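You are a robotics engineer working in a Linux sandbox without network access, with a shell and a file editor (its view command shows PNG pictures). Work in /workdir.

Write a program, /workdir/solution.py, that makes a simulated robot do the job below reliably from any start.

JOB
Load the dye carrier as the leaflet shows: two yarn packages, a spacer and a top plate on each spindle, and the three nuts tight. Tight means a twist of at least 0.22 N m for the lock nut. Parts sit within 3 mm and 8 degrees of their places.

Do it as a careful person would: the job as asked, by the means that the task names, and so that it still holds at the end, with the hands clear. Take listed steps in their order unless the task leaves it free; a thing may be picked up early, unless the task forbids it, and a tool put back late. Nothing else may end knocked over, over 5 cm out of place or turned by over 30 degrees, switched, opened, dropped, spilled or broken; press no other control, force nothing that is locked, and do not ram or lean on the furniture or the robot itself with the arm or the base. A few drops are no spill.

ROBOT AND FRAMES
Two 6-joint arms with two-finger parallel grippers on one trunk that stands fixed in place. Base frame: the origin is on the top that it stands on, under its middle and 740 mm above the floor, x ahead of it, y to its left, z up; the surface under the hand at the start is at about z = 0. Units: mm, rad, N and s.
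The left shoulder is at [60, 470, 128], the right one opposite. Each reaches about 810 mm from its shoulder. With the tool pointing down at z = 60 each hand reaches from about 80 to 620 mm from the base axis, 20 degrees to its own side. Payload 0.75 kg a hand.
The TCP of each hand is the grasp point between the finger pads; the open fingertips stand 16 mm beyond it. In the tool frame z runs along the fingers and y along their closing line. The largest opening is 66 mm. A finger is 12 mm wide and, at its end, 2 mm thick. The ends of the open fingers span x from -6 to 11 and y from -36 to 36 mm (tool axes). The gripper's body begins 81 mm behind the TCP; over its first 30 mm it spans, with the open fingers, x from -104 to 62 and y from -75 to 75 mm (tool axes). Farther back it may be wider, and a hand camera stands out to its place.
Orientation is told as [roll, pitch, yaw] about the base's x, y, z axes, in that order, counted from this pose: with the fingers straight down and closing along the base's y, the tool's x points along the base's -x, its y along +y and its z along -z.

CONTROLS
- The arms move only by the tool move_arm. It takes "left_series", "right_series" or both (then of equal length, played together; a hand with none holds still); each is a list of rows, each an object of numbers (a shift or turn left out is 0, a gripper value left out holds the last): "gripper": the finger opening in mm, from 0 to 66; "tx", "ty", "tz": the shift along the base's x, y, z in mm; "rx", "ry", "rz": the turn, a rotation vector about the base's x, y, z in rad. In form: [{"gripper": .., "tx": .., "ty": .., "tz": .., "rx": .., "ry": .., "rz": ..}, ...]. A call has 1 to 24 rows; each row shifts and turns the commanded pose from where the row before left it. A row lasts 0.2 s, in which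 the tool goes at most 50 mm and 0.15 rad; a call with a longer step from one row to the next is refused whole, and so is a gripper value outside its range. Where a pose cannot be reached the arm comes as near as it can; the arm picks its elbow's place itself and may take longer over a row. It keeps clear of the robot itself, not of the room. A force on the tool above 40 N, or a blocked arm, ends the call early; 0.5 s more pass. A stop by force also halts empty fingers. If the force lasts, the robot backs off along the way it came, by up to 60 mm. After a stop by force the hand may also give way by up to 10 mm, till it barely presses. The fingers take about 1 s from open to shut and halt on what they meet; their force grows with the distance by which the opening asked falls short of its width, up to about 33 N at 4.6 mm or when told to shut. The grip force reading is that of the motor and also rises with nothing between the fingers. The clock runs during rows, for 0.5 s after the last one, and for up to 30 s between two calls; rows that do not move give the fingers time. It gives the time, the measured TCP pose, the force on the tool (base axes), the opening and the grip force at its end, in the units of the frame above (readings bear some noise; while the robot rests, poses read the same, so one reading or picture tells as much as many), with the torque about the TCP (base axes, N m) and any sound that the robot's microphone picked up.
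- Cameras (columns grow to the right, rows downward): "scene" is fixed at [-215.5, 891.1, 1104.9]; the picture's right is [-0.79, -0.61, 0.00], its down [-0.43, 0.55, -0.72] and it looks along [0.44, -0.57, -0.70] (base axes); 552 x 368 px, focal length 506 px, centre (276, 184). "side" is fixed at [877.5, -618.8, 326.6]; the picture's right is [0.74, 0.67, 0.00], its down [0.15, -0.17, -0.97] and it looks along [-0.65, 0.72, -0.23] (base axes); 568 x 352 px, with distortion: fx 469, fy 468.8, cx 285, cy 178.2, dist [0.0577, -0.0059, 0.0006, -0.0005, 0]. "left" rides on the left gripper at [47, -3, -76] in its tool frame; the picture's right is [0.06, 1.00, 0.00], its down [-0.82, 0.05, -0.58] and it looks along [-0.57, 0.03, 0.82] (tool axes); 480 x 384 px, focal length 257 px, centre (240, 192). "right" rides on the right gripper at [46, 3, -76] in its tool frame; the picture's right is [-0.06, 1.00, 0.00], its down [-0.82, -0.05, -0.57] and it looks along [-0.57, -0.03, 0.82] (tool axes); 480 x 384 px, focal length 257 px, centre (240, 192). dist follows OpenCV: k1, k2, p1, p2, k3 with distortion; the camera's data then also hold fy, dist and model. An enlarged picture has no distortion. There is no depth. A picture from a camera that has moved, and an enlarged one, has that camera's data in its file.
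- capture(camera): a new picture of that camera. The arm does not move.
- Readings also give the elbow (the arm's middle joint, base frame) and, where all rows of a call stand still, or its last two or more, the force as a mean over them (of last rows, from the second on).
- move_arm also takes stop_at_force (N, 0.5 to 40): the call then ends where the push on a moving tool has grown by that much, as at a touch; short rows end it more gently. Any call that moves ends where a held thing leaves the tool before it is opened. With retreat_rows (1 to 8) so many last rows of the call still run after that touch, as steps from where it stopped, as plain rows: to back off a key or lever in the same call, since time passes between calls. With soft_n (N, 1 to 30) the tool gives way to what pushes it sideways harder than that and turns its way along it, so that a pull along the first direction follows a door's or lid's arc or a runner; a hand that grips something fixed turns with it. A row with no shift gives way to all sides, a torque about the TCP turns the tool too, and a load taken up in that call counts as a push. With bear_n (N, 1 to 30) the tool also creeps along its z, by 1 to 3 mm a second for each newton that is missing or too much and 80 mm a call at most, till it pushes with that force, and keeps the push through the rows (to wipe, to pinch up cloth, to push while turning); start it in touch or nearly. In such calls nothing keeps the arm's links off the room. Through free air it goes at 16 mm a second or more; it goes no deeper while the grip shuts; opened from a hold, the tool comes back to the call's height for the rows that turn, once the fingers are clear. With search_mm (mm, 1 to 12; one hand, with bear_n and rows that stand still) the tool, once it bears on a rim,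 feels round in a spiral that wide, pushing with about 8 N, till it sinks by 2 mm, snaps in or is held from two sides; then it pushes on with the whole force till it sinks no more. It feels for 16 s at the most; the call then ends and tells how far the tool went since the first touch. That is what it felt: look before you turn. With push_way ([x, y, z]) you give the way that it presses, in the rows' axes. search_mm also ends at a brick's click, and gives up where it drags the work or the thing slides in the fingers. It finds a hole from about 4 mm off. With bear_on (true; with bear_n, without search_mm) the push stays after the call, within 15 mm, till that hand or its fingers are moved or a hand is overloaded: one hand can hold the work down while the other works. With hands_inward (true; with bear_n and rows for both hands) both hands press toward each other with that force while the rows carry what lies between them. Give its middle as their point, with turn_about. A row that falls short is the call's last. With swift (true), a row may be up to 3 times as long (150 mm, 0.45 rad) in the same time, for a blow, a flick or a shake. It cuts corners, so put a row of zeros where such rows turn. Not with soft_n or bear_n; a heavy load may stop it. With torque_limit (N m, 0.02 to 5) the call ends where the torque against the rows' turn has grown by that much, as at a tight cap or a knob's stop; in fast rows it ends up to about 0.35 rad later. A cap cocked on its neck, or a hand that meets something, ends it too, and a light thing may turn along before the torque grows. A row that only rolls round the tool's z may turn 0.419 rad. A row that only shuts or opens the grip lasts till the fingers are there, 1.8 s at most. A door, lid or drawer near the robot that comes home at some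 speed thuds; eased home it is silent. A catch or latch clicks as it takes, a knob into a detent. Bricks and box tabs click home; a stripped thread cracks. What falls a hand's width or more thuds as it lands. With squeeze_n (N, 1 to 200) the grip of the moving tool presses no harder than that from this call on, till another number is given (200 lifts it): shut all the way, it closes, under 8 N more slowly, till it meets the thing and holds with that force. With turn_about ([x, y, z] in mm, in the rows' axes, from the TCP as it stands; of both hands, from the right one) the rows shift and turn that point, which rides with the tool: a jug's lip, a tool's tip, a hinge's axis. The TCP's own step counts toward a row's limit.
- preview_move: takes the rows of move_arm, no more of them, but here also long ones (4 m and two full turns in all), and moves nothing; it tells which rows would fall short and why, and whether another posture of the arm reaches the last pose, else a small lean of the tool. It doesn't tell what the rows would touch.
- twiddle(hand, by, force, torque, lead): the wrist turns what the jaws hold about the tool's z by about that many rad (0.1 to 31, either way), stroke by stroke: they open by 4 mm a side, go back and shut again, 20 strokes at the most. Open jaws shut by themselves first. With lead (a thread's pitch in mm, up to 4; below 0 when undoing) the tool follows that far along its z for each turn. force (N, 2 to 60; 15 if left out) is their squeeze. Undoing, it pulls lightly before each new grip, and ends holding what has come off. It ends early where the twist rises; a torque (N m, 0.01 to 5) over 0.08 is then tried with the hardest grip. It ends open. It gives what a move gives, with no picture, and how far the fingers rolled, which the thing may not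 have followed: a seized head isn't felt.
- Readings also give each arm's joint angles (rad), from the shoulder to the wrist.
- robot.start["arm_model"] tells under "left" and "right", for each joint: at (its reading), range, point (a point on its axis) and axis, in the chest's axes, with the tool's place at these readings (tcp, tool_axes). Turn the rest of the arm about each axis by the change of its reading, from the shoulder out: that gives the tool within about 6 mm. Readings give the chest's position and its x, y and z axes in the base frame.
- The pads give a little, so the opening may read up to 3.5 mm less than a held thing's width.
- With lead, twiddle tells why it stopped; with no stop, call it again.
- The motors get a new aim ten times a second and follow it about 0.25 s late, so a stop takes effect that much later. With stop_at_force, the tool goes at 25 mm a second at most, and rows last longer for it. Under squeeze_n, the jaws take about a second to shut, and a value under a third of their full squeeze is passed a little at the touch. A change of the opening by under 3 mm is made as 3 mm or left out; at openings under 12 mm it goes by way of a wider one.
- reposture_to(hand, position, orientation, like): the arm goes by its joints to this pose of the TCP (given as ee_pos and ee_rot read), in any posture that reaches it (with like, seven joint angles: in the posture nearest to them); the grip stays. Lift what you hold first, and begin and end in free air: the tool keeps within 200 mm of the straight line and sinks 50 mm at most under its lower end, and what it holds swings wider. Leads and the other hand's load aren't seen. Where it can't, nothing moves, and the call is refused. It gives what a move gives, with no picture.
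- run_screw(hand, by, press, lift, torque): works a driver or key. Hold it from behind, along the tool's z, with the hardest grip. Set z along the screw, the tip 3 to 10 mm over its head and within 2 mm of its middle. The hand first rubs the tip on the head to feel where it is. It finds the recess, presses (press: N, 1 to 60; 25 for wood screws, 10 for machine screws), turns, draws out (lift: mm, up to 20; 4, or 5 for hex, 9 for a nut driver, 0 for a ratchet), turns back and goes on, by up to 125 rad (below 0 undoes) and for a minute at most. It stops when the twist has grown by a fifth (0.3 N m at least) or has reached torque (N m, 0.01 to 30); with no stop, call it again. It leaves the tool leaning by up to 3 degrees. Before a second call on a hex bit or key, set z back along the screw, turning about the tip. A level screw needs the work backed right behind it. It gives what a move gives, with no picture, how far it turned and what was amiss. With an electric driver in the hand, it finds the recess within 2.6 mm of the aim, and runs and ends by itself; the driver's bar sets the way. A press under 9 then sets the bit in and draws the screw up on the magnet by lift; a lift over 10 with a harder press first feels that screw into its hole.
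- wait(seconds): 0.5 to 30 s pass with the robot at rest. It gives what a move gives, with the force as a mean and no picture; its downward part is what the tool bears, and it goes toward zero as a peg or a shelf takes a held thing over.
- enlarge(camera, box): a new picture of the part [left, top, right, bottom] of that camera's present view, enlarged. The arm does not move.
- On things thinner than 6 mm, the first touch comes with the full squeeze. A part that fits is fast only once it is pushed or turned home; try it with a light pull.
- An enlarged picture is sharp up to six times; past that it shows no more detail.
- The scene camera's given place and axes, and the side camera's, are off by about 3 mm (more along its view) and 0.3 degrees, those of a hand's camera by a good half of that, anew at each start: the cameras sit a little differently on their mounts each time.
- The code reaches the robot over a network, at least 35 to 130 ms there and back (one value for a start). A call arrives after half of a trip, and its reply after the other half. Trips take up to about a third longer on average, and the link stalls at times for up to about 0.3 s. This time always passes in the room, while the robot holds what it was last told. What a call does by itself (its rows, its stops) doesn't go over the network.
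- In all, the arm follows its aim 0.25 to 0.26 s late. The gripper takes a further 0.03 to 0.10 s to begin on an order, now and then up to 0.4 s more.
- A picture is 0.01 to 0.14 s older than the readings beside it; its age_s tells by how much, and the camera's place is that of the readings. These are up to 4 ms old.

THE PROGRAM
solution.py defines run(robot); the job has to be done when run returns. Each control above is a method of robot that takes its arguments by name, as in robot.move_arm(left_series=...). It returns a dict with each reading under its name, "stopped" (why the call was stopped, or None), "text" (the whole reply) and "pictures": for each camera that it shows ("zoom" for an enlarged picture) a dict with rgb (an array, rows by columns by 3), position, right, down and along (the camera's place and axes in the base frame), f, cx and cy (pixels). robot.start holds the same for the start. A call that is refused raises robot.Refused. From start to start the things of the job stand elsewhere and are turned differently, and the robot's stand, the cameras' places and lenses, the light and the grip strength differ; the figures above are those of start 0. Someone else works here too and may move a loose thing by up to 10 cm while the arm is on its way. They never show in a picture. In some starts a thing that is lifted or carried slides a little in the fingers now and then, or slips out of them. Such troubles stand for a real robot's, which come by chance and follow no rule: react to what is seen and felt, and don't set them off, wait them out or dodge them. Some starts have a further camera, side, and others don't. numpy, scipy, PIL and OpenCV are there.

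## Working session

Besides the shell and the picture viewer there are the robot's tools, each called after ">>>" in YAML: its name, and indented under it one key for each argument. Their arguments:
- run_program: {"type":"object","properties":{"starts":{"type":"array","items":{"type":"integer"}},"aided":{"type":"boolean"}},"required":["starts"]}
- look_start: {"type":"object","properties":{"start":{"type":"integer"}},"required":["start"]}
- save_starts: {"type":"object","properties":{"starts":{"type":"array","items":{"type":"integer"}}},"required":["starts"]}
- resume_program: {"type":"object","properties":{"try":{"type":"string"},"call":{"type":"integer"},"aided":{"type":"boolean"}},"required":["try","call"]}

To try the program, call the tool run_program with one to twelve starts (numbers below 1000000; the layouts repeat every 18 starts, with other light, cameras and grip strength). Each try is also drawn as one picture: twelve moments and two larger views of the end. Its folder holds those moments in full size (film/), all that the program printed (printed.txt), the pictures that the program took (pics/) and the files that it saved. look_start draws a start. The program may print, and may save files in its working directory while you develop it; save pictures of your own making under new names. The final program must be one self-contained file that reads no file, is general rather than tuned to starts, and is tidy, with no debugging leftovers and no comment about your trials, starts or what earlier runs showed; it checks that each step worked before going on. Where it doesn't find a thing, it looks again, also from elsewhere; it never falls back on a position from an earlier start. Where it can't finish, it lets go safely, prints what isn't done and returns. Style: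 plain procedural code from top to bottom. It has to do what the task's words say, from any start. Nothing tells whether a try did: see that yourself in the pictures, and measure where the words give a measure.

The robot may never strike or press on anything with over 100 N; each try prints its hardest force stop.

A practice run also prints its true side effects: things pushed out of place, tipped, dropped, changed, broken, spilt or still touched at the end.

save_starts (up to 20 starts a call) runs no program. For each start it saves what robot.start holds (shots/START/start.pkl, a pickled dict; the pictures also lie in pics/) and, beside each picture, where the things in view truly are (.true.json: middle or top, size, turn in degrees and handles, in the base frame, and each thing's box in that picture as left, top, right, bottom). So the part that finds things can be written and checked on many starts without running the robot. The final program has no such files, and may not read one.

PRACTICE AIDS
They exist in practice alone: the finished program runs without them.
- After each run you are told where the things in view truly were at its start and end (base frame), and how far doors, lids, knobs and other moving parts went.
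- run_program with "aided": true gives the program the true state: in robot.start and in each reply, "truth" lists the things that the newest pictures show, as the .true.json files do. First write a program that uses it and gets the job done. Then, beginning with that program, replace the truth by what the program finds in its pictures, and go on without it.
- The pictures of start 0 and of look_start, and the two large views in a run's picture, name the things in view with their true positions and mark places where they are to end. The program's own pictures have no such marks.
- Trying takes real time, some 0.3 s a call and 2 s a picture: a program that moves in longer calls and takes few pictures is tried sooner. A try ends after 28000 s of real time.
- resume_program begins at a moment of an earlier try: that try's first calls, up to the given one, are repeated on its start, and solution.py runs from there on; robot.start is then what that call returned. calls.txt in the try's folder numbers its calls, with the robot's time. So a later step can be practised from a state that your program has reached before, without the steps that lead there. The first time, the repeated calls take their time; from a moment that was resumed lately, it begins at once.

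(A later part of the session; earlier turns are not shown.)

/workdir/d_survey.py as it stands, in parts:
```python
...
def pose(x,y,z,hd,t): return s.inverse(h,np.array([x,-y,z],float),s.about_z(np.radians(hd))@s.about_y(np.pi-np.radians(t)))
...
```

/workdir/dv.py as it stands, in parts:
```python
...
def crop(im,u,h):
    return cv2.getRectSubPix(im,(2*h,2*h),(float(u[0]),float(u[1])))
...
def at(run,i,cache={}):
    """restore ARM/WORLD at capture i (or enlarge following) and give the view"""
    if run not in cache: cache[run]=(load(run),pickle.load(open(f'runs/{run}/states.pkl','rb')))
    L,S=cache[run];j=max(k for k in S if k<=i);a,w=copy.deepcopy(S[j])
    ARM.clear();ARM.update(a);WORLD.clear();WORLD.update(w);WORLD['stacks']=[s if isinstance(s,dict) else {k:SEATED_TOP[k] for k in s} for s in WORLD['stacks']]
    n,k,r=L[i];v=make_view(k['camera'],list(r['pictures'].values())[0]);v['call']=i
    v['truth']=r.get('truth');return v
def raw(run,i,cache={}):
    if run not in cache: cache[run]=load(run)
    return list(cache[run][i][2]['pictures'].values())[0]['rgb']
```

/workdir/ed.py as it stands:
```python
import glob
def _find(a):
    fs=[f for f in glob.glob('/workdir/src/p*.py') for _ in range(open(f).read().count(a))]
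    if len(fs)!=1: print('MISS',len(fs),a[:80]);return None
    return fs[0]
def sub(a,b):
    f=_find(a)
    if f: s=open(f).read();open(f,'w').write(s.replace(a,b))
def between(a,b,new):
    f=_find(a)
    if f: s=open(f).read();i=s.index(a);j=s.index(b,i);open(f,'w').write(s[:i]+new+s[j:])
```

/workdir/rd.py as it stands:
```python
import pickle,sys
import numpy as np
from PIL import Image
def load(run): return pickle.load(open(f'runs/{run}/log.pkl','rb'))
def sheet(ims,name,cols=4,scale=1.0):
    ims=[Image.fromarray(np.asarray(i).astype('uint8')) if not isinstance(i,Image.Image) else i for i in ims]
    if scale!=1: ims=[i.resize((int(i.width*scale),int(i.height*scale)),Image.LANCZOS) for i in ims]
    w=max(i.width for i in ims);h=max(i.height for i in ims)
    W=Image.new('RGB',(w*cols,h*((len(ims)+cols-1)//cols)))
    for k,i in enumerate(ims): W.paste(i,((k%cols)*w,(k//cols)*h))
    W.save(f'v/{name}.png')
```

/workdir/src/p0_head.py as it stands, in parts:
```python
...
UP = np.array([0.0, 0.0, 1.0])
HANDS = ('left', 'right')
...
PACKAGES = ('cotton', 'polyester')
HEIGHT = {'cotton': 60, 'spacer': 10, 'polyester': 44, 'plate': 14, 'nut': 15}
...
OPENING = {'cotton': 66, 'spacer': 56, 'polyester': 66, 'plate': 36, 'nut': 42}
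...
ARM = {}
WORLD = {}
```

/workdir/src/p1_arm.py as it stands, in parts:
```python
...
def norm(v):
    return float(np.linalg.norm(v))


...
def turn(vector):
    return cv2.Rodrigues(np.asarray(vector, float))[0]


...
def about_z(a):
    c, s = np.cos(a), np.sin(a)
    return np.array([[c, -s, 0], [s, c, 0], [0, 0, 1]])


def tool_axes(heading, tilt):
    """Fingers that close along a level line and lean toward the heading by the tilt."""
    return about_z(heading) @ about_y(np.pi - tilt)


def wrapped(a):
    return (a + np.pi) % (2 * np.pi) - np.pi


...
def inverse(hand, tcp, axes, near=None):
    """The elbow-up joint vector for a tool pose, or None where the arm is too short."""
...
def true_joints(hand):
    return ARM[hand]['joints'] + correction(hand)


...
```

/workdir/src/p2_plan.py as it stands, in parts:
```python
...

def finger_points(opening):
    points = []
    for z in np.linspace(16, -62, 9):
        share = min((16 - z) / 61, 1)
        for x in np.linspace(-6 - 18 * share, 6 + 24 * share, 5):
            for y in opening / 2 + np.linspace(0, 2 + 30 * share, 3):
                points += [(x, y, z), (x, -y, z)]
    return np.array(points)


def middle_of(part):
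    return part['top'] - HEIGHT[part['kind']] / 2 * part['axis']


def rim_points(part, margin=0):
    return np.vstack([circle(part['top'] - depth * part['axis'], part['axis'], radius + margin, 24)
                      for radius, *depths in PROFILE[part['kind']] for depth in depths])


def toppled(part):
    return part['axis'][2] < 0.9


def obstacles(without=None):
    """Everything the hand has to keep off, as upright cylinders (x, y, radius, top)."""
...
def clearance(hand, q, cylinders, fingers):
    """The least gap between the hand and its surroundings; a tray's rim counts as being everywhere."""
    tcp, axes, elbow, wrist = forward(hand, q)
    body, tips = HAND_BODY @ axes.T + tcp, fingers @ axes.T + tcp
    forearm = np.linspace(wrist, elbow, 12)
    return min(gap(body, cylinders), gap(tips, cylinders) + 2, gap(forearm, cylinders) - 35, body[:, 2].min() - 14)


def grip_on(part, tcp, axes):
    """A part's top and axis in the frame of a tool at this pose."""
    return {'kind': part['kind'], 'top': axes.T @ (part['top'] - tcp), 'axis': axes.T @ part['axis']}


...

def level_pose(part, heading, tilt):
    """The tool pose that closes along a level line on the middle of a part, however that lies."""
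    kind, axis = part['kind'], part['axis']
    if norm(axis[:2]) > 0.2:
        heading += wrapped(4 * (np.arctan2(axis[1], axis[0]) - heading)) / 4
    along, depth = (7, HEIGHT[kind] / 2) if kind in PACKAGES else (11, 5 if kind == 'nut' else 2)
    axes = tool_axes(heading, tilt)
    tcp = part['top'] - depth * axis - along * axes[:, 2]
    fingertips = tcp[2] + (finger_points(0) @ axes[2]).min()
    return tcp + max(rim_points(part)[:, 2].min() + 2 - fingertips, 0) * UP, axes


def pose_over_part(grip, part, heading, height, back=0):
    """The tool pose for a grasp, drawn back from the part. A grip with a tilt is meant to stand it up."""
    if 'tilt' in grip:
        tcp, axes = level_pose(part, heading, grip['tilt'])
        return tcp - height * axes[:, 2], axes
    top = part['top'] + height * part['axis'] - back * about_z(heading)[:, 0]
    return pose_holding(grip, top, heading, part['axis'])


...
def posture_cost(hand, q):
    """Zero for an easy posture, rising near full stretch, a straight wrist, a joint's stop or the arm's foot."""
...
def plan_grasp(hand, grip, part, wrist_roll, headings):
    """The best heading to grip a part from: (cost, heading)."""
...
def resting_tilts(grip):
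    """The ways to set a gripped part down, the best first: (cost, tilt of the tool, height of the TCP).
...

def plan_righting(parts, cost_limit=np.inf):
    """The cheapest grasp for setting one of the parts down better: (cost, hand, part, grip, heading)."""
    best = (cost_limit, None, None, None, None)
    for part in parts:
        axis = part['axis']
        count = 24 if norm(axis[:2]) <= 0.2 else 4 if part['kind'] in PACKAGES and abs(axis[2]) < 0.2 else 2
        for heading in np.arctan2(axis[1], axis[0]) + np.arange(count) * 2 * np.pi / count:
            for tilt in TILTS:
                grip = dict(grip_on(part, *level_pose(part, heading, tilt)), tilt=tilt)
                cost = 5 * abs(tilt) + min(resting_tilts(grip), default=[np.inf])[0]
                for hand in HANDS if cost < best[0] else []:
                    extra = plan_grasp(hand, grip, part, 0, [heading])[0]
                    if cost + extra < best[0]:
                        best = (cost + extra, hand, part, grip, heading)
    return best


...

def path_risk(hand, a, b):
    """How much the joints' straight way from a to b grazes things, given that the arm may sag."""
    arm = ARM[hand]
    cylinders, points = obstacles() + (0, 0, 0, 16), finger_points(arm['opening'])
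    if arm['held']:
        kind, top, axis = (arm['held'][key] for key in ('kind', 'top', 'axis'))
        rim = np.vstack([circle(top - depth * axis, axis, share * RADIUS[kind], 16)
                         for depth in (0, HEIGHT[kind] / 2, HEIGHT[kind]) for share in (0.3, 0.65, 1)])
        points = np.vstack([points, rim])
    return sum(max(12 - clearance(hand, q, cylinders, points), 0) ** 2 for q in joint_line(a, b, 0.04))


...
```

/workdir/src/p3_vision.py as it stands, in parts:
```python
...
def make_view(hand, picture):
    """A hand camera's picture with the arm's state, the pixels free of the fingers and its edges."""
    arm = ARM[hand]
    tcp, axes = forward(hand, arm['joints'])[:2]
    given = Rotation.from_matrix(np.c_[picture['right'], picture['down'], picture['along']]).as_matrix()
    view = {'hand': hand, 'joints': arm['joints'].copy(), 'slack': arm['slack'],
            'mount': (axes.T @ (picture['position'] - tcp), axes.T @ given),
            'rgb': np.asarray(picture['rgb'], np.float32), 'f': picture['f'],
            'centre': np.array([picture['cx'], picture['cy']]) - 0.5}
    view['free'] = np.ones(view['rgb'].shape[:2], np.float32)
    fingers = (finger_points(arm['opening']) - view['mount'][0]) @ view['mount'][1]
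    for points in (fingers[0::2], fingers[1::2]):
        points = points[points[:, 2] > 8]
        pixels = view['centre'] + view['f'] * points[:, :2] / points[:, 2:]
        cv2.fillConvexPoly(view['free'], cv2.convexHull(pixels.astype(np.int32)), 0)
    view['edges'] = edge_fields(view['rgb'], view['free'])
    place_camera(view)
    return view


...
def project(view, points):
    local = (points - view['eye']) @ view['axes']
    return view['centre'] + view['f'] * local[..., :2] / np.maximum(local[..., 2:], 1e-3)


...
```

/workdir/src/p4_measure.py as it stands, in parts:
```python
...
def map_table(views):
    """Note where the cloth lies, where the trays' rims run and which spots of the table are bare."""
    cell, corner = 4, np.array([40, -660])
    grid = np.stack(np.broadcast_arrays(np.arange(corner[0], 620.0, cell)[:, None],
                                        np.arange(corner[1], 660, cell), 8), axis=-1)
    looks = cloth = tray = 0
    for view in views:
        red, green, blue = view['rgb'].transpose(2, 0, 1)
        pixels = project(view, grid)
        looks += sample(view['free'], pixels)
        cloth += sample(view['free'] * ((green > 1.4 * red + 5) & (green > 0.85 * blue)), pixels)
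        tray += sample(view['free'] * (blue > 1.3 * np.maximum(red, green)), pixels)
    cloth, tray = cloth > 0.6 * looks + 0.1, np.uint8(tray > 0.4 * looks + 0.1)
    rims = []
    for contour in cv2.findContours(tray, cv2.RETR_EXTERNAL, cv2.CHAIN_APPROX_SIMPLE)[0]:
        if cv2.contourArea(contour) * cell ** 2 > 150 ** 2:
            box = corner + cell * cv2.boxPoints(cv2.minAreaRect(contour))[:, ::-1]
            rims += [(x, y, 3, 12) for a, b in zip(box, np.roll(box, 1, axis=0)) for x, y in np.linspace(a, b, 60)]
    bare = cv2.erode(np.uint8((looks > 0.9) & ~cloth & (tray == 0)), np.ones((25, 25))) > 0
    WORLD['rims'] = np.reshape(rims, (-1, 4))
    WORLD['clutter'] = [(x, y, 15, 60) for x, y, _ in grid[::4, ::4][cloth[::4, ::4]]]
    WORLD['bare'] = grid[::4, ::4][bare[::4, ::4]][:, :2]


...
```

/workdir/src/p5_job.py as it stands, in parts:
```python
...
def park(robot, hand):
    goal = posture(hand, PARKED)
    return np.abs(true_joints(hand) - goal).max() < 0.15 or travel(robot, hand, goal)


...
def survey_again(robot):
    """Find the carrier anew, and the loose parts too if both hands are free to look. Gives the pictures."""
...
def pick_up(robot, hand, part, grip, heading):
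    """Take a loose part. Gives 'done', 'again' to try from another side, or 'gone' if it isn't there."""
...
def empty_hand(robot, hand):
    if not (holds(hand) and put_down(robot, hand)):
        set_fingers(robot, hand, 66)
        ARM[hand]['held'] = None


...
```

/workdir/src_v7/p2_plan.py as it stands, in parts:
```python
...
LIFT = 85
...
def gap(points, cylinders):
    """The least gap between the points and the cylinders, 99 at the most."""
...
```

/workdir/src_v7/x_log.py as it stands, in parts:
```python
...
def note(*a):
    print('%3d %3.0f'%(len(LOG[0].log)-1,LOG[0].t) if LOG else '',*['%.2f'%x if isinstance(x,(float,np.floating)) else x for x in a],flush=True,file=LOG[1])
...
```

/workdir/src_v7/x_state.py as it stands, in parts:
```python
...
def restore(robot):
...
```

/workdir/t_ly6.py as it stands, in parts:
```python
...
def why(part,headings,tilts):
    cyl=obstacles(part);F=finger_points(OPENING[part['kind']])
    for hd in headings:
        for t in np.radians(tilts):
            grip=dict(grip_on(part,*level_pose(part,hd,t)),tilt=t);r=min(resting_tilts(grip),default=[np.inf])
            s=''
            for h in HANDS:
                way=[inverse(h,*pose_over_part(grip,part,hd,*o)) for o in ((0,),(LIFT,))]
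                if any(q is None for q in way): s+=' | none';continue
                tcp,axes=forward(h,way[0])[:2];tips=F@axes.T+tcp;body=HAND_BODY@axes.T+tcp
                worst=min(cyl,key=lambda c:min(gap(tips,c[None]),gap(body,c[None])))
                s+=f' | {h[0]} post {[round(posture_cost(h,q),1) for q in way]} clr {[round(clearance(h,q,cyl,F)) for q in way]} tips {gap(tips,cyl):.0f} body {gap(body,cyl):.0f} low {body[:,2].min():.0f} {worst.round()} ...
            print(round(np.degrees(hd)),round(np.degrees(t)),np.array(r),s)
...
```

View /workdir/v/spots.png

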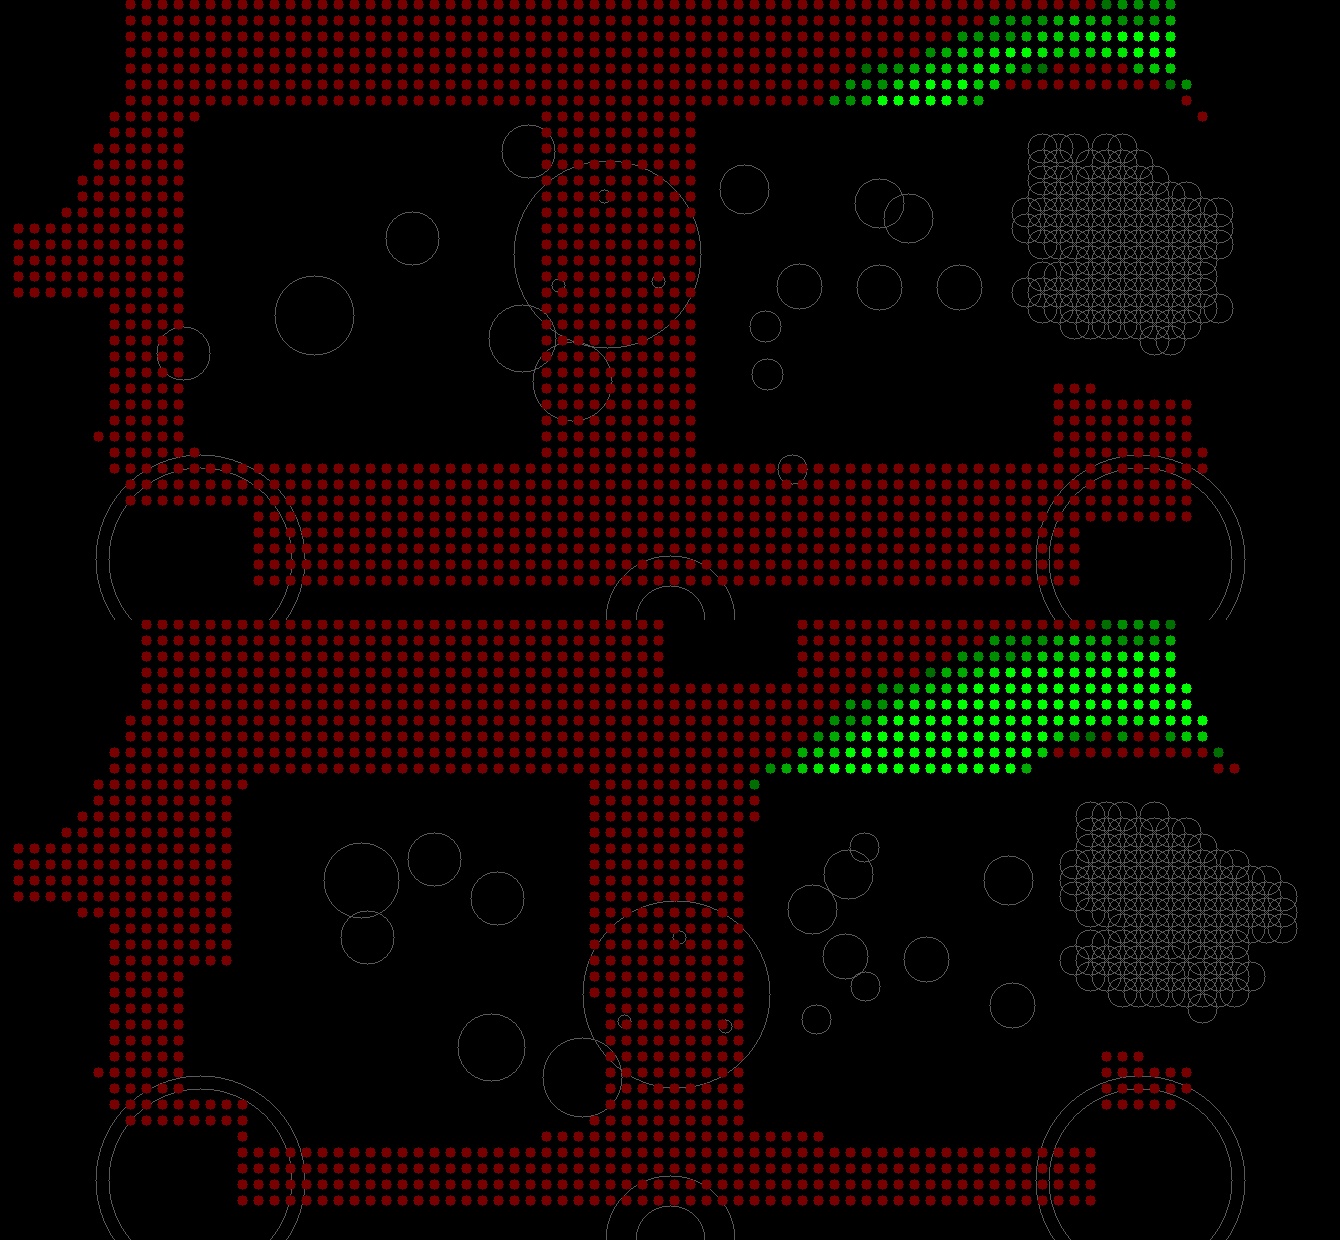

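```bash
cd /workdir; export PYTHONPATH=$PYTHONPATH:/workdir OMP_NUM_THREADS=1 OPENBLAS_NUM_THREADS=1
cat > e2.py <<'E'
from ed import *
between('def level_pose','def pose_over_part','''def righting_pose(part, heading, tilt, roll):
    """The tool pose that closes on the middle of a part, however that lies; `roll` is about the part's axis."""
    kind, axis = part['kind'], part['axis']
    if norm(axis[:2]) > 0.2:
        heading += wrapped(4 * (np.arctan2(axis[1], axis[0]) - heading)) / 4
    along, depth = (7, HEIGHT[kind] / 2) if kind in PACKAGES else (11, 5 if kind == 'nut' else 2)
    axes = turn(roll * axis) @ tool_axes(heading, tilt)
    tcp = part['top'] - depth * axis - along * axes[:, 2]
    fingertips = tcp[2] + (finger_points(OPENING[kind]) @ axes[2]).min()
    return tcp + max(rim_points(part)[:, 2].min() + 2 - fingertips, 0) * UP, axes


''')
sub("level_pose(part, heading, grip['tilt'])","righting_pose(part, heading, grip['tilt'], grip['roll'])")
between('def plan_righting','def path_risk','''def righting_grasps(part):
    """Headings, tilts and rolls to try. A lying package can also be taken by its ends, or more from one side."""
    axis = part['axis']
    facing = np.arctan2(axis[1], axis[0])
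    if norm(axis[:2]) <= 0.2:
        grasps = [(heading, 0) for heading in np.radians(np.arange(0, 360, 15))]
    elif part['kind'] in PACKAGES and abs(axis[2]) < 0.3:
        grasps = [(facing + end, roll) for end in (0, np.pi) for roll in (0, -0.22, 0.22, -0.4, 0.4)]
        grasps += [(facing + side * np.pi / 2, 0) for side in (-1, 1)]
    else:
        grasps = [(facing, 0), (facing + np.pi, 0)]
    return [(heading, tilt, roll) for heading, roll in grasps for tilt in TILTS]


def plan_righting(parts, cost_limit=np.inf):
    """The cheapest grasp for setting one of the parts down better: (cost, hand, part, grip, heading)."""
    best = (cost_limit, None, None, None, None)
    for part in parts:
        for heading, tilt, roll in righting_grasps(part):
            grip = dict(grip_on(part, *righting_pose(part, heading, tilt, roll)), tilt=tilt, roll=roll)
            cost = 5 * abs(tilt) + 30 * abs(roll) + min(resting_tilts(grip), default=[np.inf])[0]
            for hand in HANDS if cost < best[0] else []:
                extra = plan_grasp(hand, grip, part, 0, [heading])[0]
                if cost + extra < best[0]:
                    best = (cost + extra, hand, part, grip, heading)
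    return best


def resting_poses(hand, tilt, height):
    """Tool poses for setting the held part on a bare spot of the table, the handiest first."""
    cylinders, fingers = obstacles(), finger_points(66)
    spots = sorted(WORLD['bare'], key=lambda spot: norm(spot - (250, 0.5 * ARM[hand]['shoulder'][1])))
    poses = []
    for rank, spot in enumerate([spot for spot in spots if gap(np.r_[spot, 0][None], cylinders) > 55][:80:4]):
        for heading in np.radians(np.arange(0, 360, 15)):
            tcp, axes = np.r_[spot, height], tool_axes(heading, tilt)
            way = [inverse(hand, tcp + rise * UP, axes) for rise in (0, LIFT)]
            cost = max(posture_cost(hand, q) for q in way)
            if cost < 10 and clearance(hand, way[0], cylinders, fingers) > 3:
                poses.append((cost + 0.3 * rank + np.abs(way[1] - true_joints(hand)).sum(), tcp, axes))
    return [pose[1:] for pose in sorted(poses, key=lambda pose: pose[0])]


def plan_rest(hand):
    """How to set the held part down, or None. One that has to lie is laid ready for being stood up, if it can be."""
    grip = ARM[hand]['held']
    for cost, tilt, height in resting_tilts(grip):
        poses = resting_poses(hand, tilt, height)
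        for tcp, axes in poses if cost >= LYING_COST else []:
            part = {'kind': grip['kind'], 'top': tcp + axes @ grip['top'], 'axis': axes @ grip['axis']}
            if plan_righting([part], 35)[1]:
                return tcp, axes
        if poses:
            return poses[0]
    return None


''')
sub("    bare = cv2.erode(np.uint8((looks > 0.9) & ~cloth & (tray == 0)), np.ones((25, 25))) > 0\n","    bare = cv2.erode(np.uint8((looks > 0.9) & ~cloth & (tray == 0) & (grid[..., 0] < 460)), np.ones((25, 25))) > 0\n")
sub('''def finger_points(opening):
    points = []
    for z in np.linspace(16, -62, 9):
        share = min((16 - z) / 61, 1)
        for x in np.linspace(-6 - 18 * share, 6 + 24 * share, 5):
            for y in opening / 2 + np.linspace(0, 2 + 30 * share, 3):
                points += [(x, y, z), (x, -y, z)]
    return np.array(points)
''','''def shut_finger_points():
    points = []
    for z in np.linspace(16, -62, 9):
        share = min((16 - z) / 61, 1)
        for x in np.linspace(-6 - 18 * share, 6 + 24 * share, 5):
            for y in np.linspace(0, 2 + 30 * share, 3):
                points += [(x, y, z), (x, -y, z)]
    return np.array(points)


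SHUT_FINGERS = shut_finger_points()


def finger_points(opening):
    """Points on the two fingers in turn, in the tool frame."""
    return SHUT_FINGERS + np.resize([(0, opening / 2, 0), (0, -opening / 2, 0)], SHUT_FINGERS.shape)
''')
E
python3 e2.py
cat > t_ly8.py <<'E'
from dv import *
import dv,re
rng=np.random.default_rng(0)
for run in sys.argv[1:]:
    S=pickle.load(open(f'runs/{run}/states.pkl','rb'))
    for kind,n in (('cotton',1),('polyester',2)):
        k=[i for i in sorted(S) if sum(kind in s for s in S[i][1]['stacks'])==n and S[i][0]['left']['held']][0]
        a,w=copy.deepcopy(S[k]);ARM.update(a);WORLD.update(w);WORLD['bare']=WORLD['bare'][WORLD['bare'][:,0]<412]
        for h in HANDS: ARM[h]['held']=None
        c=WORLD['carrier'][0];out=[];keep=list(WORLD['loose'])
        for ang in np.radians([30,50,70,90,110,130,150]):
            for mode in (0,1):
                d=about_z(ang)[:,0];mid=c+d*(94+(27 if mode==0 else 36))+27*UP
                ax=about_z(ang+np.pi/2+(0 if mode==0 else rng.uniform(.5,2.6)))[:,0]
                p={'kind':kind,'top':mid+HEIGHT[kind]/2*ax,'axis':ax}
                if any(norm((mid-middle_of(o))[:2])<62 for o in keep) or norm(mid[:2])<110: continue
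                WORLD['loose']=keep+[p];r=plan_righting([p])
                out.append(f"{mid[0]:.0f},{mid[1]:.0f}:{r[0]:.0f}"+(f"({np.degrees(r[3]['tilt']):.0f},{r[3]['roll']},{'E' if abs(r[3]['axis'][1])>.8 else ''})" if r[1] else ''))
        print(run,kind,' '.join(out),flush=True)
E
(python3 t_ly8.py 024_start72 024_start75 024_start76 024_start78 > o1.txt 2>&1 & python3 t_ly8.py 024_start80 024_start86 024_start88 024_start89 > o2.txt 2>&1; wait); cat o1.txt o2.txt
```

```text
024_start72 cotton 436,108:117(-10,0,E) 443,113:35(-35,0.4,) 409,140:113(-10,0,E) 414,147:49(-30,0,) 372,161:101(0,0,E) 375,170:36(-35,0.4,) 331,169:103(-5,0,E) 331,178:35(-35,0.4,) 289,161:105(-15,0,E) 286,170:20(-30,0,) 253,140:105(-15,0,E) 247,147:109(0,0,E) 226,108:105(-10,0,E) 218,113:104(-5,0,)
024_start72 polyester 436,108:139(-25,0,E) 444,112:30(-35,0.4,) 409,140:119(-15,0,E) 415,147:34(-40,0,) 373,161:103(0,0,E) 376,170:31(-40,0,) 331,168:105(-20,0,E) 331,177:26(-35,-0.4,) 290,161:111(-25,0,E) 287,170:33(50,0.22,) 254,140:115(-30,0,E) 248,147:119(30,0,E) 227,108:inf 219,112:31(-40,0,)
024_start75 cotton 432,112:116(-10,0,E) 440,116:26(-35,0.4,) 405,144:106(-5,0,E) 411,151:65(-30,0,) 368,165:101(0,0,E) 371,173:23(-30,0,) 327,172:120(0,0,E) 249,144:inf 243,151:114(-5,0.22,) 222,112:105(-10,0,E) 214,116:31(-35,0,)
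024_start75 polyester 432,111:130(-20,0,E) 439,116:122(15,0.4,) 405,144:115(-10,0,E) 410,150:23(-40,0,) 368,165:104(-10,0,E) 371,173:7(-40,0,) 327,172:106(-25,0,E) 327,181:11(-40,0,) 285,165:113(-30,0,E) 282,173:10(-40,0,) 249,144:115(-30,0,E) 243,150:110(-25,0,E) 222,111:126(-15,0,E) 214,116:102(15,0,E)
024_start76 cotton 432,45:111(5,0,E) 440,50:30(-35,0.4,) 405,77:109(0,0,E) 411,84:24(-35,0,) 369,98:106(-15,0,E) 372,107:24(40,0,) 327,106:105(-15,0,E) 327,115:54(-30,-0.22,) 286,98:105(-15,0,E) 283,107:22(40,0,) 250,77:103(0,0,E) 244,84:103(0,0,) 223,45:101(0,0,E) 215,50:102(-5,0,)
024_start76 polyester 432,45:117(0,0,E) 439,49:108(5,0,) 405,77:121(-15,0,E) 410,84:38(-40,0,) 368,98:111(-25,0,E) 371,106:26(-40,0,) 327,105:106(-30,0,E) 327,114:31(-40,0,) 285,98:110(-25,0,E) 282,106:11(-40,0,) 249,77:105(-15,0,E) 243,84:105(-10,0,) 222,45:103(0,0,E) 214,49:105(0,0,)
024_start78 cotton 433,139:102(5,0,E) 441,144:39(-35,0.4,) 406,172:113(-5,0,E) 412,178:44(-35,0,) 369,193:inf 372,201:72(-30,-0.4,) 250,172:106(0,0,E) 244,178:117(5,0,) 223,139:101(0,0,E) 215,144:107(5,0,E)
024_start78 polyester 432,139:109(0,0,E) 440,144:26(-40,0.22,) 405,171:123(-20,0,E) 411,178:12(-40,0,) 368,192:112(-25,0,E) 371,201:35(-40,0,) 327,200:106(-30,0,E) 327,209:31(-40,-0.22,) 286,192:110(-25,0,E) 282,201:22(-40,0,) 249,171:105(-15,0,E) 243,178:17(-40,0,) 222,139:103(0,0,E) 214,144:28(-40,-0.22,)
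024_start80 cotton 365,52:108(-10,0,E) 373,56:29(-35,0,) 338,84:102(0,0,E) 344,91:45(-30,0,) 302,105:101(0,0,E) 305,114:33(-35,0,) 261,112:111(-5,0,E) 261,121:101(10,0,E) 219,105:114(-20,0,E) 183,84:inf 177,91:111(15,0,E) 156,52:inf 148,56:132(5,-0.4,)
024_start80 polyester 366,52:121(-20,0,E) 374,57:24(-35,0.4,) 339,84:103(-10,0,E) 345,91:19(-35,0.22,) 303,105:104(-10,0,E) 306,114:45(-35,0.22,) 262,113:107(-25,0,E) 262,122:53(-35,-0.4,) 220,105:115(-30,0,E) 217,114:52(-40,0.4,) 184,84:inf 178,91:117(0,-0.22,) 157,52:inf 149,57:inf
024_start86 cotton 387,61:102(5,0,E) 395,66:26(-35,0.4,) 360,94:103(-5,0,E) 366,101:47(-30,0,) 324,115:104(-15,0,E) 327,123:24(-35,0,) 283,122:105(-15,0,E) 283,131:12(45,0,) 241,115:105(-15,0,E) 238,123:10(45,0,) 205,94:103(0,0,E) 199,101:27(-35,-0.4,) 178,61:104(-10,0,E) 170,66:34(-35,0,)
024_start86 polyester 388,62:109(-5,0,E) 396,66:118(5,0,) 361,94:112(-20,0,E) 367,101:17(-40,0,) 325,115:106(-30,0,E) 328,123:7(-40,0,) 283,122:108(-30,0,E) 283,131:15(-40,0,) 242,115:111(-25,0,E) 239,123:14(-40,0,) 205,94:108(-10,0,E) 200,101:102(10,0,E) 178,62:112(0,0,E) 171,66:127(-10,-0.22,)
024_start88 cotton 351,54:103(-10,0,E) 358,58:18(-35,0.4,) 324,86:102(0,0,E) 329,93:10(45,0,) 287,107:103(0,0,E) 290,115:16(-35,0,) 246,114:inf 168,86:inf 162,93:inf 141,54:inf 133,58:136(5,-0.4,)
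024_start88 polyester 342,48:106(-15,0,E) 350,53:46(-35,0.4,) 315,81:102(0,0,E) 320,88:16(-40,0,) 278,102:105(-20,0,E) 281,110:53(45,-0.4,) 237,109:108(-25,0,E) 237,118:109(-35,0,E) 196,102:123(30,0,E) 192,110:15(-40,0,) 159,81:inf 153,88:inf 132,48:inf 124,53:inf
024_start89 cotton 451,49:inf 458,54:39(-35,0.4,) 424,82:106(-5,0,E) 429,88:45(-35,0.22,) 387,103:102(-5,0,E) 390,111:29(-35,0,) 346,110:117(-5,0,E) 346,119:30(-30,0,) 268,82:122(-10,0,E) 262,88:134(0,0.4,) 241,49:107(-5,0,E) 233,54:31(-35,0,)
024_start89 polyester 451,49:inf 458,54:26(-40,0.22,) 424,82:115(-5,0,E) 429,89:12(-40,0,) 387,103:109(-10,0,E) 390,111:41(-40,0,) 346,110:106(-25,0,E) 346,119:31(-40,0.22,) 304,103:113(-30,0,E) 301,111:22(-40,0,) 268,82:113(-30,0,E) 262,89:24(-35,-0.22,) 241,49:inf 233,54:29(-40,-0.22,)
```

```bash
cd /workdir; export PYTHONPATH=$PYTHONPATH:/workdir OMP_NUM_THREADS=1 OPENBLAS_NUM_THREADS=1
python3 mkresume.py 029_start6007 311 029_start118 291 029_start10006 294
cat > src/x_right.py <<'E'


def show_truth(robot):
    T=robot.capture(camera='scene').get('truth',[])
    note('TRUTH',[(t['name'][:4],t['centre'],t['tilt']) for t in T if t['tilt']>8 and 'plate' not in t['name']])
def run(robot):
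    restore(robot)
    WORLD['clutter']=[c for c in WORLD['clutter'] if c[2]==15]; WORLD['bare']=WORLD['bare'][WORLD['bare'][:,0]<412]
    WORLD['surveys']=0
    survey_again(robot); show_truth(robot)
    for n in range(9):
        parts=[p for p in WORLD['loose'] if toppled(p)]
        c,hand,part,grip,heading=plan_righting(parts)
        note('RIGHT',len(parts),c,hand,part,grip,heading)
        if not hand: break
        park(robot,HANDS[hand=='left'])
        outcome=pick_up(robot,hand,part,grip,heading); note(' pick',outcome)
        if outcome=='done': empty_hand(robot,hand)
        if outcome!='again': survey_again(robot)
        show_truth(robot)
    for hand in HANDS: park(robot,hand)
E
./build.sh x_state.py x_right.py
```

```text
029_start6007 311 430.5 [{}, {}, {}]
029_start118 291 446.4 [{}, {}, {}]
029_start10006 294 418.2 [{}, {}, {}]
```

>>> resume_program:
  try: "029_start6007"
  call: 311
  aided: true

```text
start 6007: the program ran to its end; ended at 1313 s after 483 calls; force stops 0; side effects: none; picture: runs/030_start6007/film.png
truly, at the start (base frame, mm): dye carrier middle [366.0, 61.0, 90.0], turned -88.0 degrees; cotton package middle [336.0, 404.0, 36.0], turned 55.0 degrees; spacer middle [335.0, -130.0, 10.0], turned -90.0 degrees; polyester package middle [231.0, 399.0, 28.0], turned 175.0 degrees; top plate middle [417.0, -130.0, 12.0], turned -90.0 degrees; cotton package middle [127.0, 304.0, 30.0], turned -157.0 degrees; spacer middle [335.0, -210.0, 10.0], turned -90.0 degrees; polyester package middle [356.0, 302.0, 27.0], turned -64.0 degrees; top plate middle [417.0, -210.0, 12.0], turned -90.0 degrees; cotton package middle [395.0, 217.0, 35.0], turned -90.0 degrees; spacer middle [335.0, -290.0, 10.0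], turned -90.0 degrees; polyester package middle [240.0, 219.0, 27.0], turned -177.0 degrees; top plate middle [417.0, -290.0, 12.0], turned -90.0 degrees; lock nut middle [235.0, -99.0, 13.0], turned -29.0 degrees; lock nut middle [241.0, -174.0, 13.0], turned -22.0 degrees; lock nut middle [119.0, -321.0, 8.0], turned 89.0 degrees
truly, at the end (base frame, mm): 
restored ('029_start6007', 311)
cpu 543
```

```bash
cd /workdir; ls runs | tail -4; ls runs/030_start6007; grep -v "  seen\|flat\|toppled?\|neck" runs/030_start6007/notes.txt | sed 's/array//g;s/np.float64//g;s/np.float32//g' | cut -c1-420
```

```text
029_start118
029_start3003
029_start6007
030_start6007
calls.txt
film
film.png
log.pkl
notes.txt
pics
printed.txt
solution.py
states.pkl
 39 470 again [365.77  62.85   0.  ] 0.04 0.53
 40 470 TRUTH [('cott', [307.0, 354.0, 32.0], 90), ('poly', [270.0, 486.0, 22.0], 180), ('cott', [239.0, 96.0, 27.0], 90), ('cott', [469.0, 139.0, 30.0], 180), ('poly', [282.0, 146.0, 27.0], 90), ('lock', [246.0, -99.0, 15.0], 21), ('lock', [294.0, -98.0, 17.0], 45), ('lock', [152.0, -125.0, 8.0], 180)]
 40 470 RIGHT 5 5.69 left {'kind': 'cotton', 'top': ([289.39, 329.29,  32.76]), 'axis': ([-0.5 , -0.87, -0.01]), 'quality': (0.5047369513764189), 'in_sight': (0.9820678)} {'kind': 'cotton', 'top': ([24.4 , -0.  , 24.45]), 'axis': ([ 0.81, -0.  ,  0.58]), 'tilt': (-0.6108652381980153), 'roll': 0} 1.05
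 43 509   fit cotton [290.07 329.51  33.4 ] [-0.5  -0.87 -0.  ] 0.57 0.00
 46 512   fit cotton [290.04 329.57  33.2 ] [-0.5  -0.87 -0.01] 0.52 0.00
 47 514   at [ 0.79 -0.29  0.19]
 48 515   width 52.10
 51 518   fit cotton [290.65 331.02 116.81] [-0.5  -0.87  0.  ] 0.66 0.00
 51 518  pick done
 51 518  rest (([152.  , 236.  ,  33.93]), ([[ 0.5 ,  0.5 , -0.71],
       [ 0.29, -0.87, -0.41],
       [-0.82,  0.  , -0.57]]))
 53 525  rests {'kind': 'cotton', 'top': ([151.16, 230.63,   1.54]), 'axis': ([ 0.02, -0.  , -1.  ])} [ 2.2 -1.1  2.6]
 93 565 again [365.64  62.84   0.  ] 0.04 0.54
 94 565 TRUTH []
 94 565 RIGHT 4 34.92 right {'kind': 'nut', 'top': ([ 291.11, -100.12,   21.2 ]), 'axis': ([-0.36, -0.66,  0.65]), 'quality': (0.4822297010433838), 'in_sight': (0.93719834)} {'kind': 'nut', 'top': ([ 3.16, -0.  ,  7.13]), 'axis': ([ 0.63, -0.  , -0.77]), 'tilt': (0.17453292519943295), 'roll': 0} 1.07
 98 611   fit nut [293.42 -97.83  20.14] [-0.22 -0.34  0.92] 0.59 1.00
101 614   fit nut [293.27 -98.33  21.6 ] [-0.2  -0.34  0.92] 0.55 1.00
102 616   at [ 0.23 -1.21 -0.89]
103 617   width 28.70
106 620   fit nut [294.29 -98.76 107.27] [-0.3  -0.64  0.71] 0.60 1.00
106 620  pick done
106 620  rest (([ 152.  , -228.  ,   19.78]), ([[-0.41, -0.87, -0.29],
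       [-0.71,  0.5 , -0.5 ],
       [ 0.57,  0.  , -0.82]]))
108 625  rests {'kind': 'nut', 'top': ([ 150.18, -231.55,   16.71]), 'axis': ([ 0.05, -0.03,  1.  ])} [-0.3  1.1  1.9]
148 663 again [365.73  62.79   0.  ] 0.04 0.53
149 663 TRUTH []
149 663 RIGHT 3 118.97 right {'kind': 'nut', 'top': ([ 151.49, -122.49,    1.73]), 'axis': ([-0., -0., -1.]), 'quality': (0.5780630595837486), 'in_sight': (1.0)} {'kind': 'nut', 'top': ([-5.75, -0.  , 19.22]), 'axis': ([-0.57, -0.  ,  0.82]), 'tilt': (-0.6108652381980153), 'roll': 0} 0.00
153 708   fit nut [ 151.96 -121.69    2.59] [-0.04 -0.   -1.  ] 0.64 1.00
156 711   fit nut [ 151.26 -121.66    1.32] [-0.04  0.   -1.  ] 0.62 1.00
157 713   at [-0.47 -0.66 -0.64]
158 714   width 28.70
161 717   fit nut [ 153.34 -124.59   86.14] [-0.01 -0.   -1.  ] 0.71 1.00
161 717  pick done
161 717  rest (([ 152.  , -132.  ,   23.24]), ([[ 0.68, -0.26, -0.68],
       [-0.18, -0.97,  0.18],
       [-0.71,  0.  , -0.71]]))
162 735 STOP right stopped (right hand): the held thing left the tool; the commanded pose is now the measured one []
201 774 again [365.71  62.84   0.  ] 0.04 0.52
202 774 TRUTH []
202 774 RIGHT 3 120.03 right {'kind': 'nut', 'top': ([ 109.4 , -111.  ,    0.85]), 'axis': ([-0.,  0., -1.]), 'quality': (0.5055466183267251), 'in_sight': (0.9223716)} {'kind': 'nut', 'top': ([-5.72,  0.  , 19.2 ]), 'axis': ([-0.57,  0.  ,  0.82]), 'tilt': (-0.6108652381980153), 'roll': 0} 5.76
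206 818   fit nut [ 109.69 -110.19    2.14] [-0.05 -0.01 -1.  ] 0.64 1.00
209 820   fit nut [ 109.13 -109.93    0.85] [-0.06 -0.02 -1.  ] 0.64 1.00
210 823   at [-0.46  0.47  0.46]
211 824   width 28.40
214 827   fit nut [ 108.9  -111.12   87.04] [-0.01 -0.01 -1.  ] 0.74 1.00
214 827  pick done
214 827  rest (([ 152.  , -132.  ,   23.68]), ([[ 0.61, -0.5 , -0.61],
       [-0.35, -0.87,  0.35],
       [-0.71,  0.  , -0.71]]))
214 827 refused right [1.12 0.07 2.04 0.62 1.1  1.27] [ 0.92  0.09  2.04  0.76  1.25 -2.11]
217 853  rests {'kind': 'nut', 'top': ([ 139.47, -122.33,   16.38]), 'axis': ([-0.85,  0.5 , -0.19])} [0.  0.8 2.6]
257 893 again [365.63  62.86   0.  ] 0.04 0.52
258 893 TRUTH []
258 893 RIGHT 2 121.62 left {'kind': 'cotton', 'top': ([267.36, 103.45,  25.96]), 'axis': ([ 0.98,  0.2 , -0.04]), 'quality': (0.4083709057069868), 'in_sight': (0.84907305)} {'kind': 'cotton', 'top': ([29.75, -0.  , 10.86]), 'axis': ([ 0.99, -0.  ,  0.13]), 'tilt': (-0.08726646259971647), 'roll': 0} 3.35
262 936   fit cotton [268.18 102.92  27.07] [0.98 0.19 0.  ] 0.37 0.45
265 939   fit cotton [268.16 102.67  26.11] [ 0.98  0.19 -0.01] 0.34 0.59
266 941   at [ 0.75 -0.37  0.13]
267 942   width 52.50
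270 946   fit cotton [265.56 100.9  102.8 ] [ 0.97  0.16 -0.2 ] 0.31 0.73
270 946  pick done
270 946  rest (([152.  , 316.  ,  34.55]), ([[ 0.  ,  1.  ,  0.  ],
       [ 0.97, -0.  ,  0.26],
       [ 0.26,  0.  , -0.97]]))
272 952  rests {'kind': 'cotton', 'top': ([154.36, 347.46,  29.09]), 'axis': ([ 0.02,  1.  , -0.03])} [-0.2  2.7 12.7]
312 992 again [365.64  62.91   0.  ] 0.04 0.54
313 992 TRUTH []
313 992 RIGHT 2 28.84 left {'kind': 'polyester', 'top': ([292.42, 128.64,  28.63]), 'axis': ([ 0.5 , -0.87,  0.01]), 'quality': (0.45126732249752427), 'in_sight': (0.9047438)} {'kind': 'polyester', 'top': ([18.15, -0.  , 19.43]), 'axis': ([ 0.83, -0.  ,  0.56]), 'tilt': (-0.6108652381980153), 'roll': -0.22} 2.09
316 1027   fit polyester [292.52 128.52  28.06] [ 0.5  -0.87  0.01] 0.41 0.00
319 1030   fit polyester [292.43 128.57  28.06] [ 0.5  -0.87  0.01] 0.40 0.00
320 1032   at [-0.15 -0.63  0.57]
321 1034   width 52.80
324 1037   fit polyester [292.9  129.16 110.6 ] [ 0.5  -0.87  0.03] 0.43 0.00
324 1037  pick done
324 1037  rest (([216.  , 124.  ,  28.87]), ([[ 0.32,  0.87, -0.38],
       [ 0.56, -0.5 , -0.66],
       [-0.77,  0.  , -0.64]]))
324 1037 refused left [-0.81 -0.12  2.23 -0.64  0.55 -2.45] [-0.75 -0.04  2.05 -0.98  1.13  1.84]
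329 1053  rests {'kind': 'polyester', 'top': ([213.59, 120.1 ,   1.93]), 'axis': ([ 0.07,  0.1 , -0.99])} [1.1 0.  2.4]
369 1093 again [365.76  62.83   0.  ] 0.04 0.54
370 1093 TRUTH []
370 1093 RIGHT 2 103.15 left {'kind': 'cotton', 'top': ([149.87, 292.48,  26.48]), 'axis': ([-0.1 , -0.99, -0.04]), 'quality': (0.413369662602178), 'in_sight': (1.0)} {'kind': 'cotton', 'top': ([-29.97,  -0.  ,   8.23]), 'axis': ([-1.  , -0.  ,  0.04]), 'tilt': (0.0), 'roll': 0} -1.67
373 1129   fit cotton [149.58 292.32  27.83] [-0.1  -0.99 -0.02] 0.38 0.00
376 1132   fit cotton [149.67 292.07  27.59] [-0.1  -0.99  0.  ] 0.34 0.00
377 1134   at [-0.09 -0.2  -0.73]
378 1136   width 52.50
381 1139   fit cotton [150.69 290.58 115.41] [-0.1  -0.99  0.04] 0.30 0.00
381 1139  pick done
381 1139  rest (([152. , 316. ,  35.9]), ([[ 0.26,  0.97, -0.  ],
       [ 0.97, -0.26, -0.  ],
       [-0.  ,  0.  , -1.  ]]))
383 1145  rests {'kind': 'cotton', 'top': ([144.73, 286.78,  28.87]), 'axis': ([-0.25, -0.97,  0.04])} [ 0.7 -0.9  3.1]
423 1185 again [365.58  62.97   0.  ] 0.04 0.53
424 1185 TRUTH []
424 1185 RIGHT 1 29.68 left {'kind': 'cotton', 'top': ([155.52, 346.01,  26.52]), 'axis': ([ 0.11,  0.99, -0.05]), 'quality': (0.40820696843295623), 'in_sight': (0.9141674)} {'kind': 'cotton', 'top': ([25.24,  0.  , 23.22]), 'axis': ([ 0.84, -0.  ,  0.54]), 'tilt': (-0.5235987755982988), 'roll': 0.22} 4.60
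427 1221   fit cotton [155.36 344.85  30.09] [0.12 0.99 0.01] 0.34 0.00
430 1224   fit cotton [155.21 345.11  29.16] [ 0.12  0.99 -0.  ] 0.32 0.00
431 1226   at [ 0.77  0.4  -0.91]
432 1227   width 53.80
435 1230   fit cotton [153.68 345.57 112.43] [ 0.11  0.99 -0.  ] 0.24 0.00
435 1230  pick done
435 1230  rest (([152.  , 316.  ,  35.68]), ([[ 0.57, -0.  , -0.82],
       [-0.  , -1.  ,  0.  ],
       [-0.82,  0.  , -0.57]]))
435 1230 refused left [-1.15 -0.11  2.18  0.09  1.62  0.62] [-0.55  0.03  2.22 -0.45  1.75  2.77]
438 1240  rests {'kind': 'cotton', 'top': ([150.73, 315.36,   2.66]), 'axis': ([ 0.09, -0.  , -1.  ])} [3.3 0.  6.1]
478 1280 again [365.73  62.81   0.  ] 0.04 0.52
479 1280 TRUTH []
479 1280 RIGHT 0 inf None None None None
```

View /workdir/runs/030_start6007/film.png

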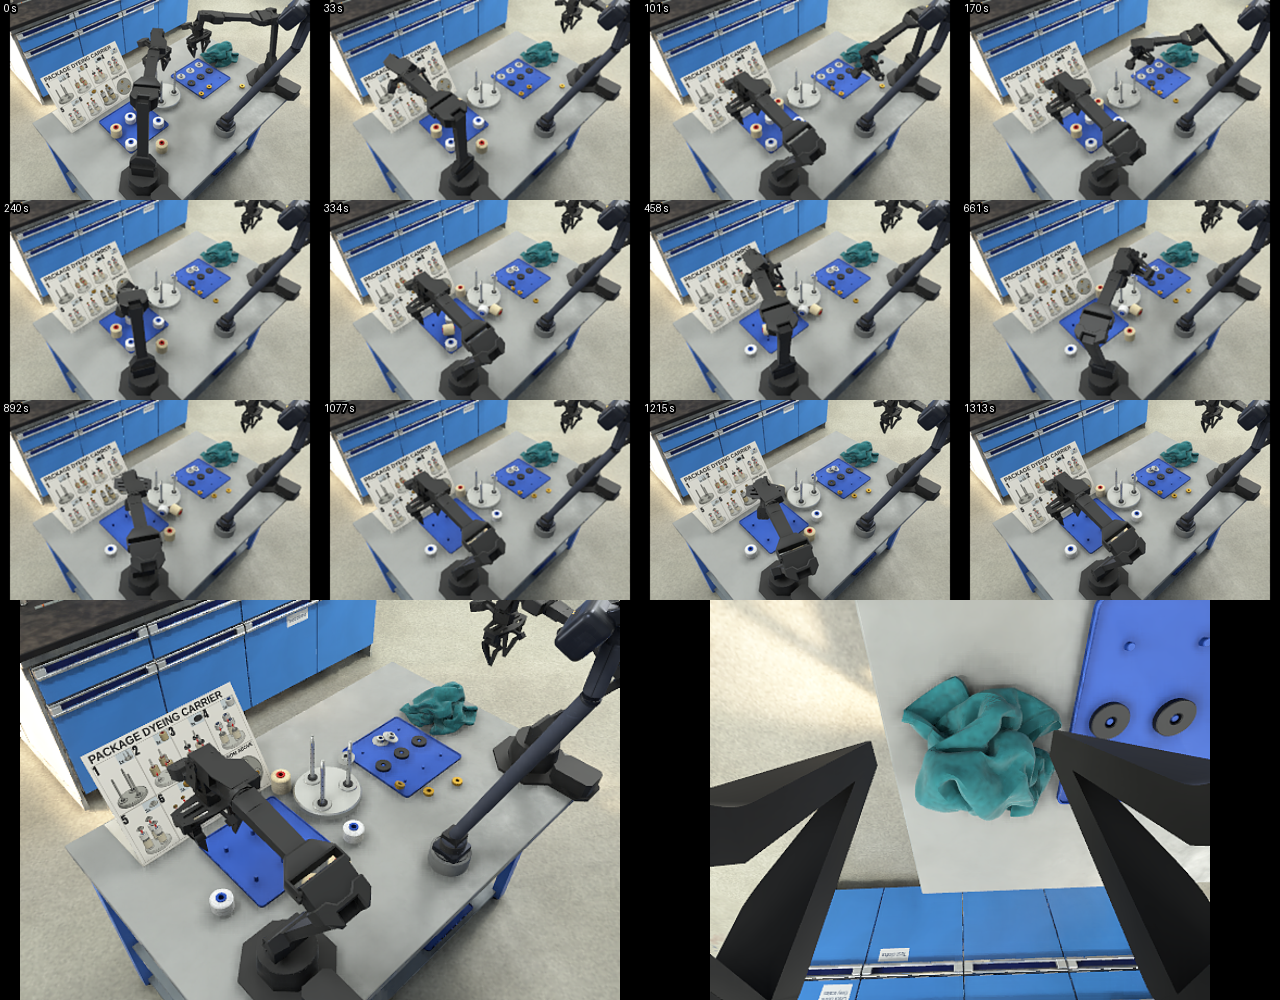

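```bash
cd /workdir; export PYTHONPATH=$PYTHONPATH:/workdir OMP_NUM_THREADS=1 OPENBLAS_NUM_THREADS=1
grep -E "^(257|478) " runs/030_start6007/notes.txt | grep -E "nut|neck" | cut -c1-160; sed -n '/^ *98 /,/^106 /p' runs/030_start6007/notes.txt | cut -c1-160|head -12
cat > t_ly9.py <<'E'
from dv import *
run='030_start6007';L=load(run)
print([(i,len(r['truth'])) for i,(n,k,r) in enumerate(L) if 'truth' in r and n=='capture'][::8])
S=pickle.load(open(f'runs/{run}/states.pkl','rb'));ims=[]
for i in [i for i in S if 218<i<240 and L[i][1]['camera']=='right']:
    v=at(run,i);c=np.array([146,-128,14.]);ims.append(cv2.resize(crop(v['rgb'],project(v,c),60),None,fx=3.2,fy=3.2,interpolation=cv2.INTER_CUBIC).clip(0,255))
ims+=[raw(run,i) for i in (98,101,106,156,161,214,265,270,376,435)]
sheet(ims,'r30',cols=4)
print(L[162][2]['text'][:600])
E
python3 t_ly9.py
```

```text
257 893    neck 0.14
257 893   seen nut 6 [245.7  -99.57  23.04] [ 0.03 -0.38  0.93] 0.59
257 893    neck 0.10
257 893   seen nut 4 [ 148.09 -232.16   15.08] [0. 0. 1.] 0.59
257 893    neck 0.10
257 893   seen nut 3 [ 178.14 -141.21   15.14] [-0. -0.  1.] 0.58
478 1280    neck 0.14
478 1280   seen nut 6 [245.65 -99.74  23.03] [ 0.06 -0.37  0.93] 0.58
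478 1280    neck 0.12
478 1280   seen nut 4 [ 147.89 -231.95   15.06] [0. 0. 1.] 0.61
478 1280    neck 0.11
478 1280   seen nut 3 [ 177.81 -141.21   15.52] [-0.  0.  1.] 0.59
 98 611    flat 0.44 0.59 [-0.22 -0.34  0.92]
 98 611    neck 0.04
 98 611   fit nut [293.42 -97.83  20.14] [-0.22 -0.34  0.92] 0.59 1.00
101 614    flat 0.41 0.55 [-0.2  -0.34  0.92]
101 614    neck 0.03
101 614   fit nut [293.27 -98.33  21.6 ] [-0.2  -0.34  0.92] 0.55 1.00
102 616   at [ 0.23 -1.21 -0.89]
103 617   width 28.70
106 620   fit nut [294.29 -98.76 107.27] [-0.3  -0.64  0.71] 0.60 1.00
[(5, 16), (30, 16), (59, 0), (84, 0), (114, 0), (139, 0), (167, 0), (192, 0), (223, 0), (248, 0), (278, 0), (303, 0), (335, 0), (360, 0), (389, 0), (414, 0), (444, 0), (469, 0)]
t: 735.0
left_ee_pos: [251.3, 470.2, 266.9]
left_ee_rot: [0.005, -0.025, -0.047]
left_ft_force: [1.8, 0.5, 1.5]
left_ft_torque: [-0.01, 0.07, -0.01]
left_gripper_width: 66.0
left_grip_force: 0.0
left_joint angles: [0.003, -0.56, 0.0, 1.955, -0.005, 1.724, -0.045]
left_elbow: [-49.1, 470.0, 413.9]
right_ee_pos: [151.0, -138.4, 101.8]
right_ee_rot: [0.022, -0.534, 2.559]
right_ft_force: [3.1, 3.7, -1.3]
right_ft_torque: [0.03, -0.02, -0.05]
right_gripper_width: 0.0
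right_grip_force: 19.8
right_joint angles: [1.004, 0.044, 0.0, 2.058, 0.595, 1.134, -1.845]
right_elbow: [99.0, -409.0, 425.1]
chest
```

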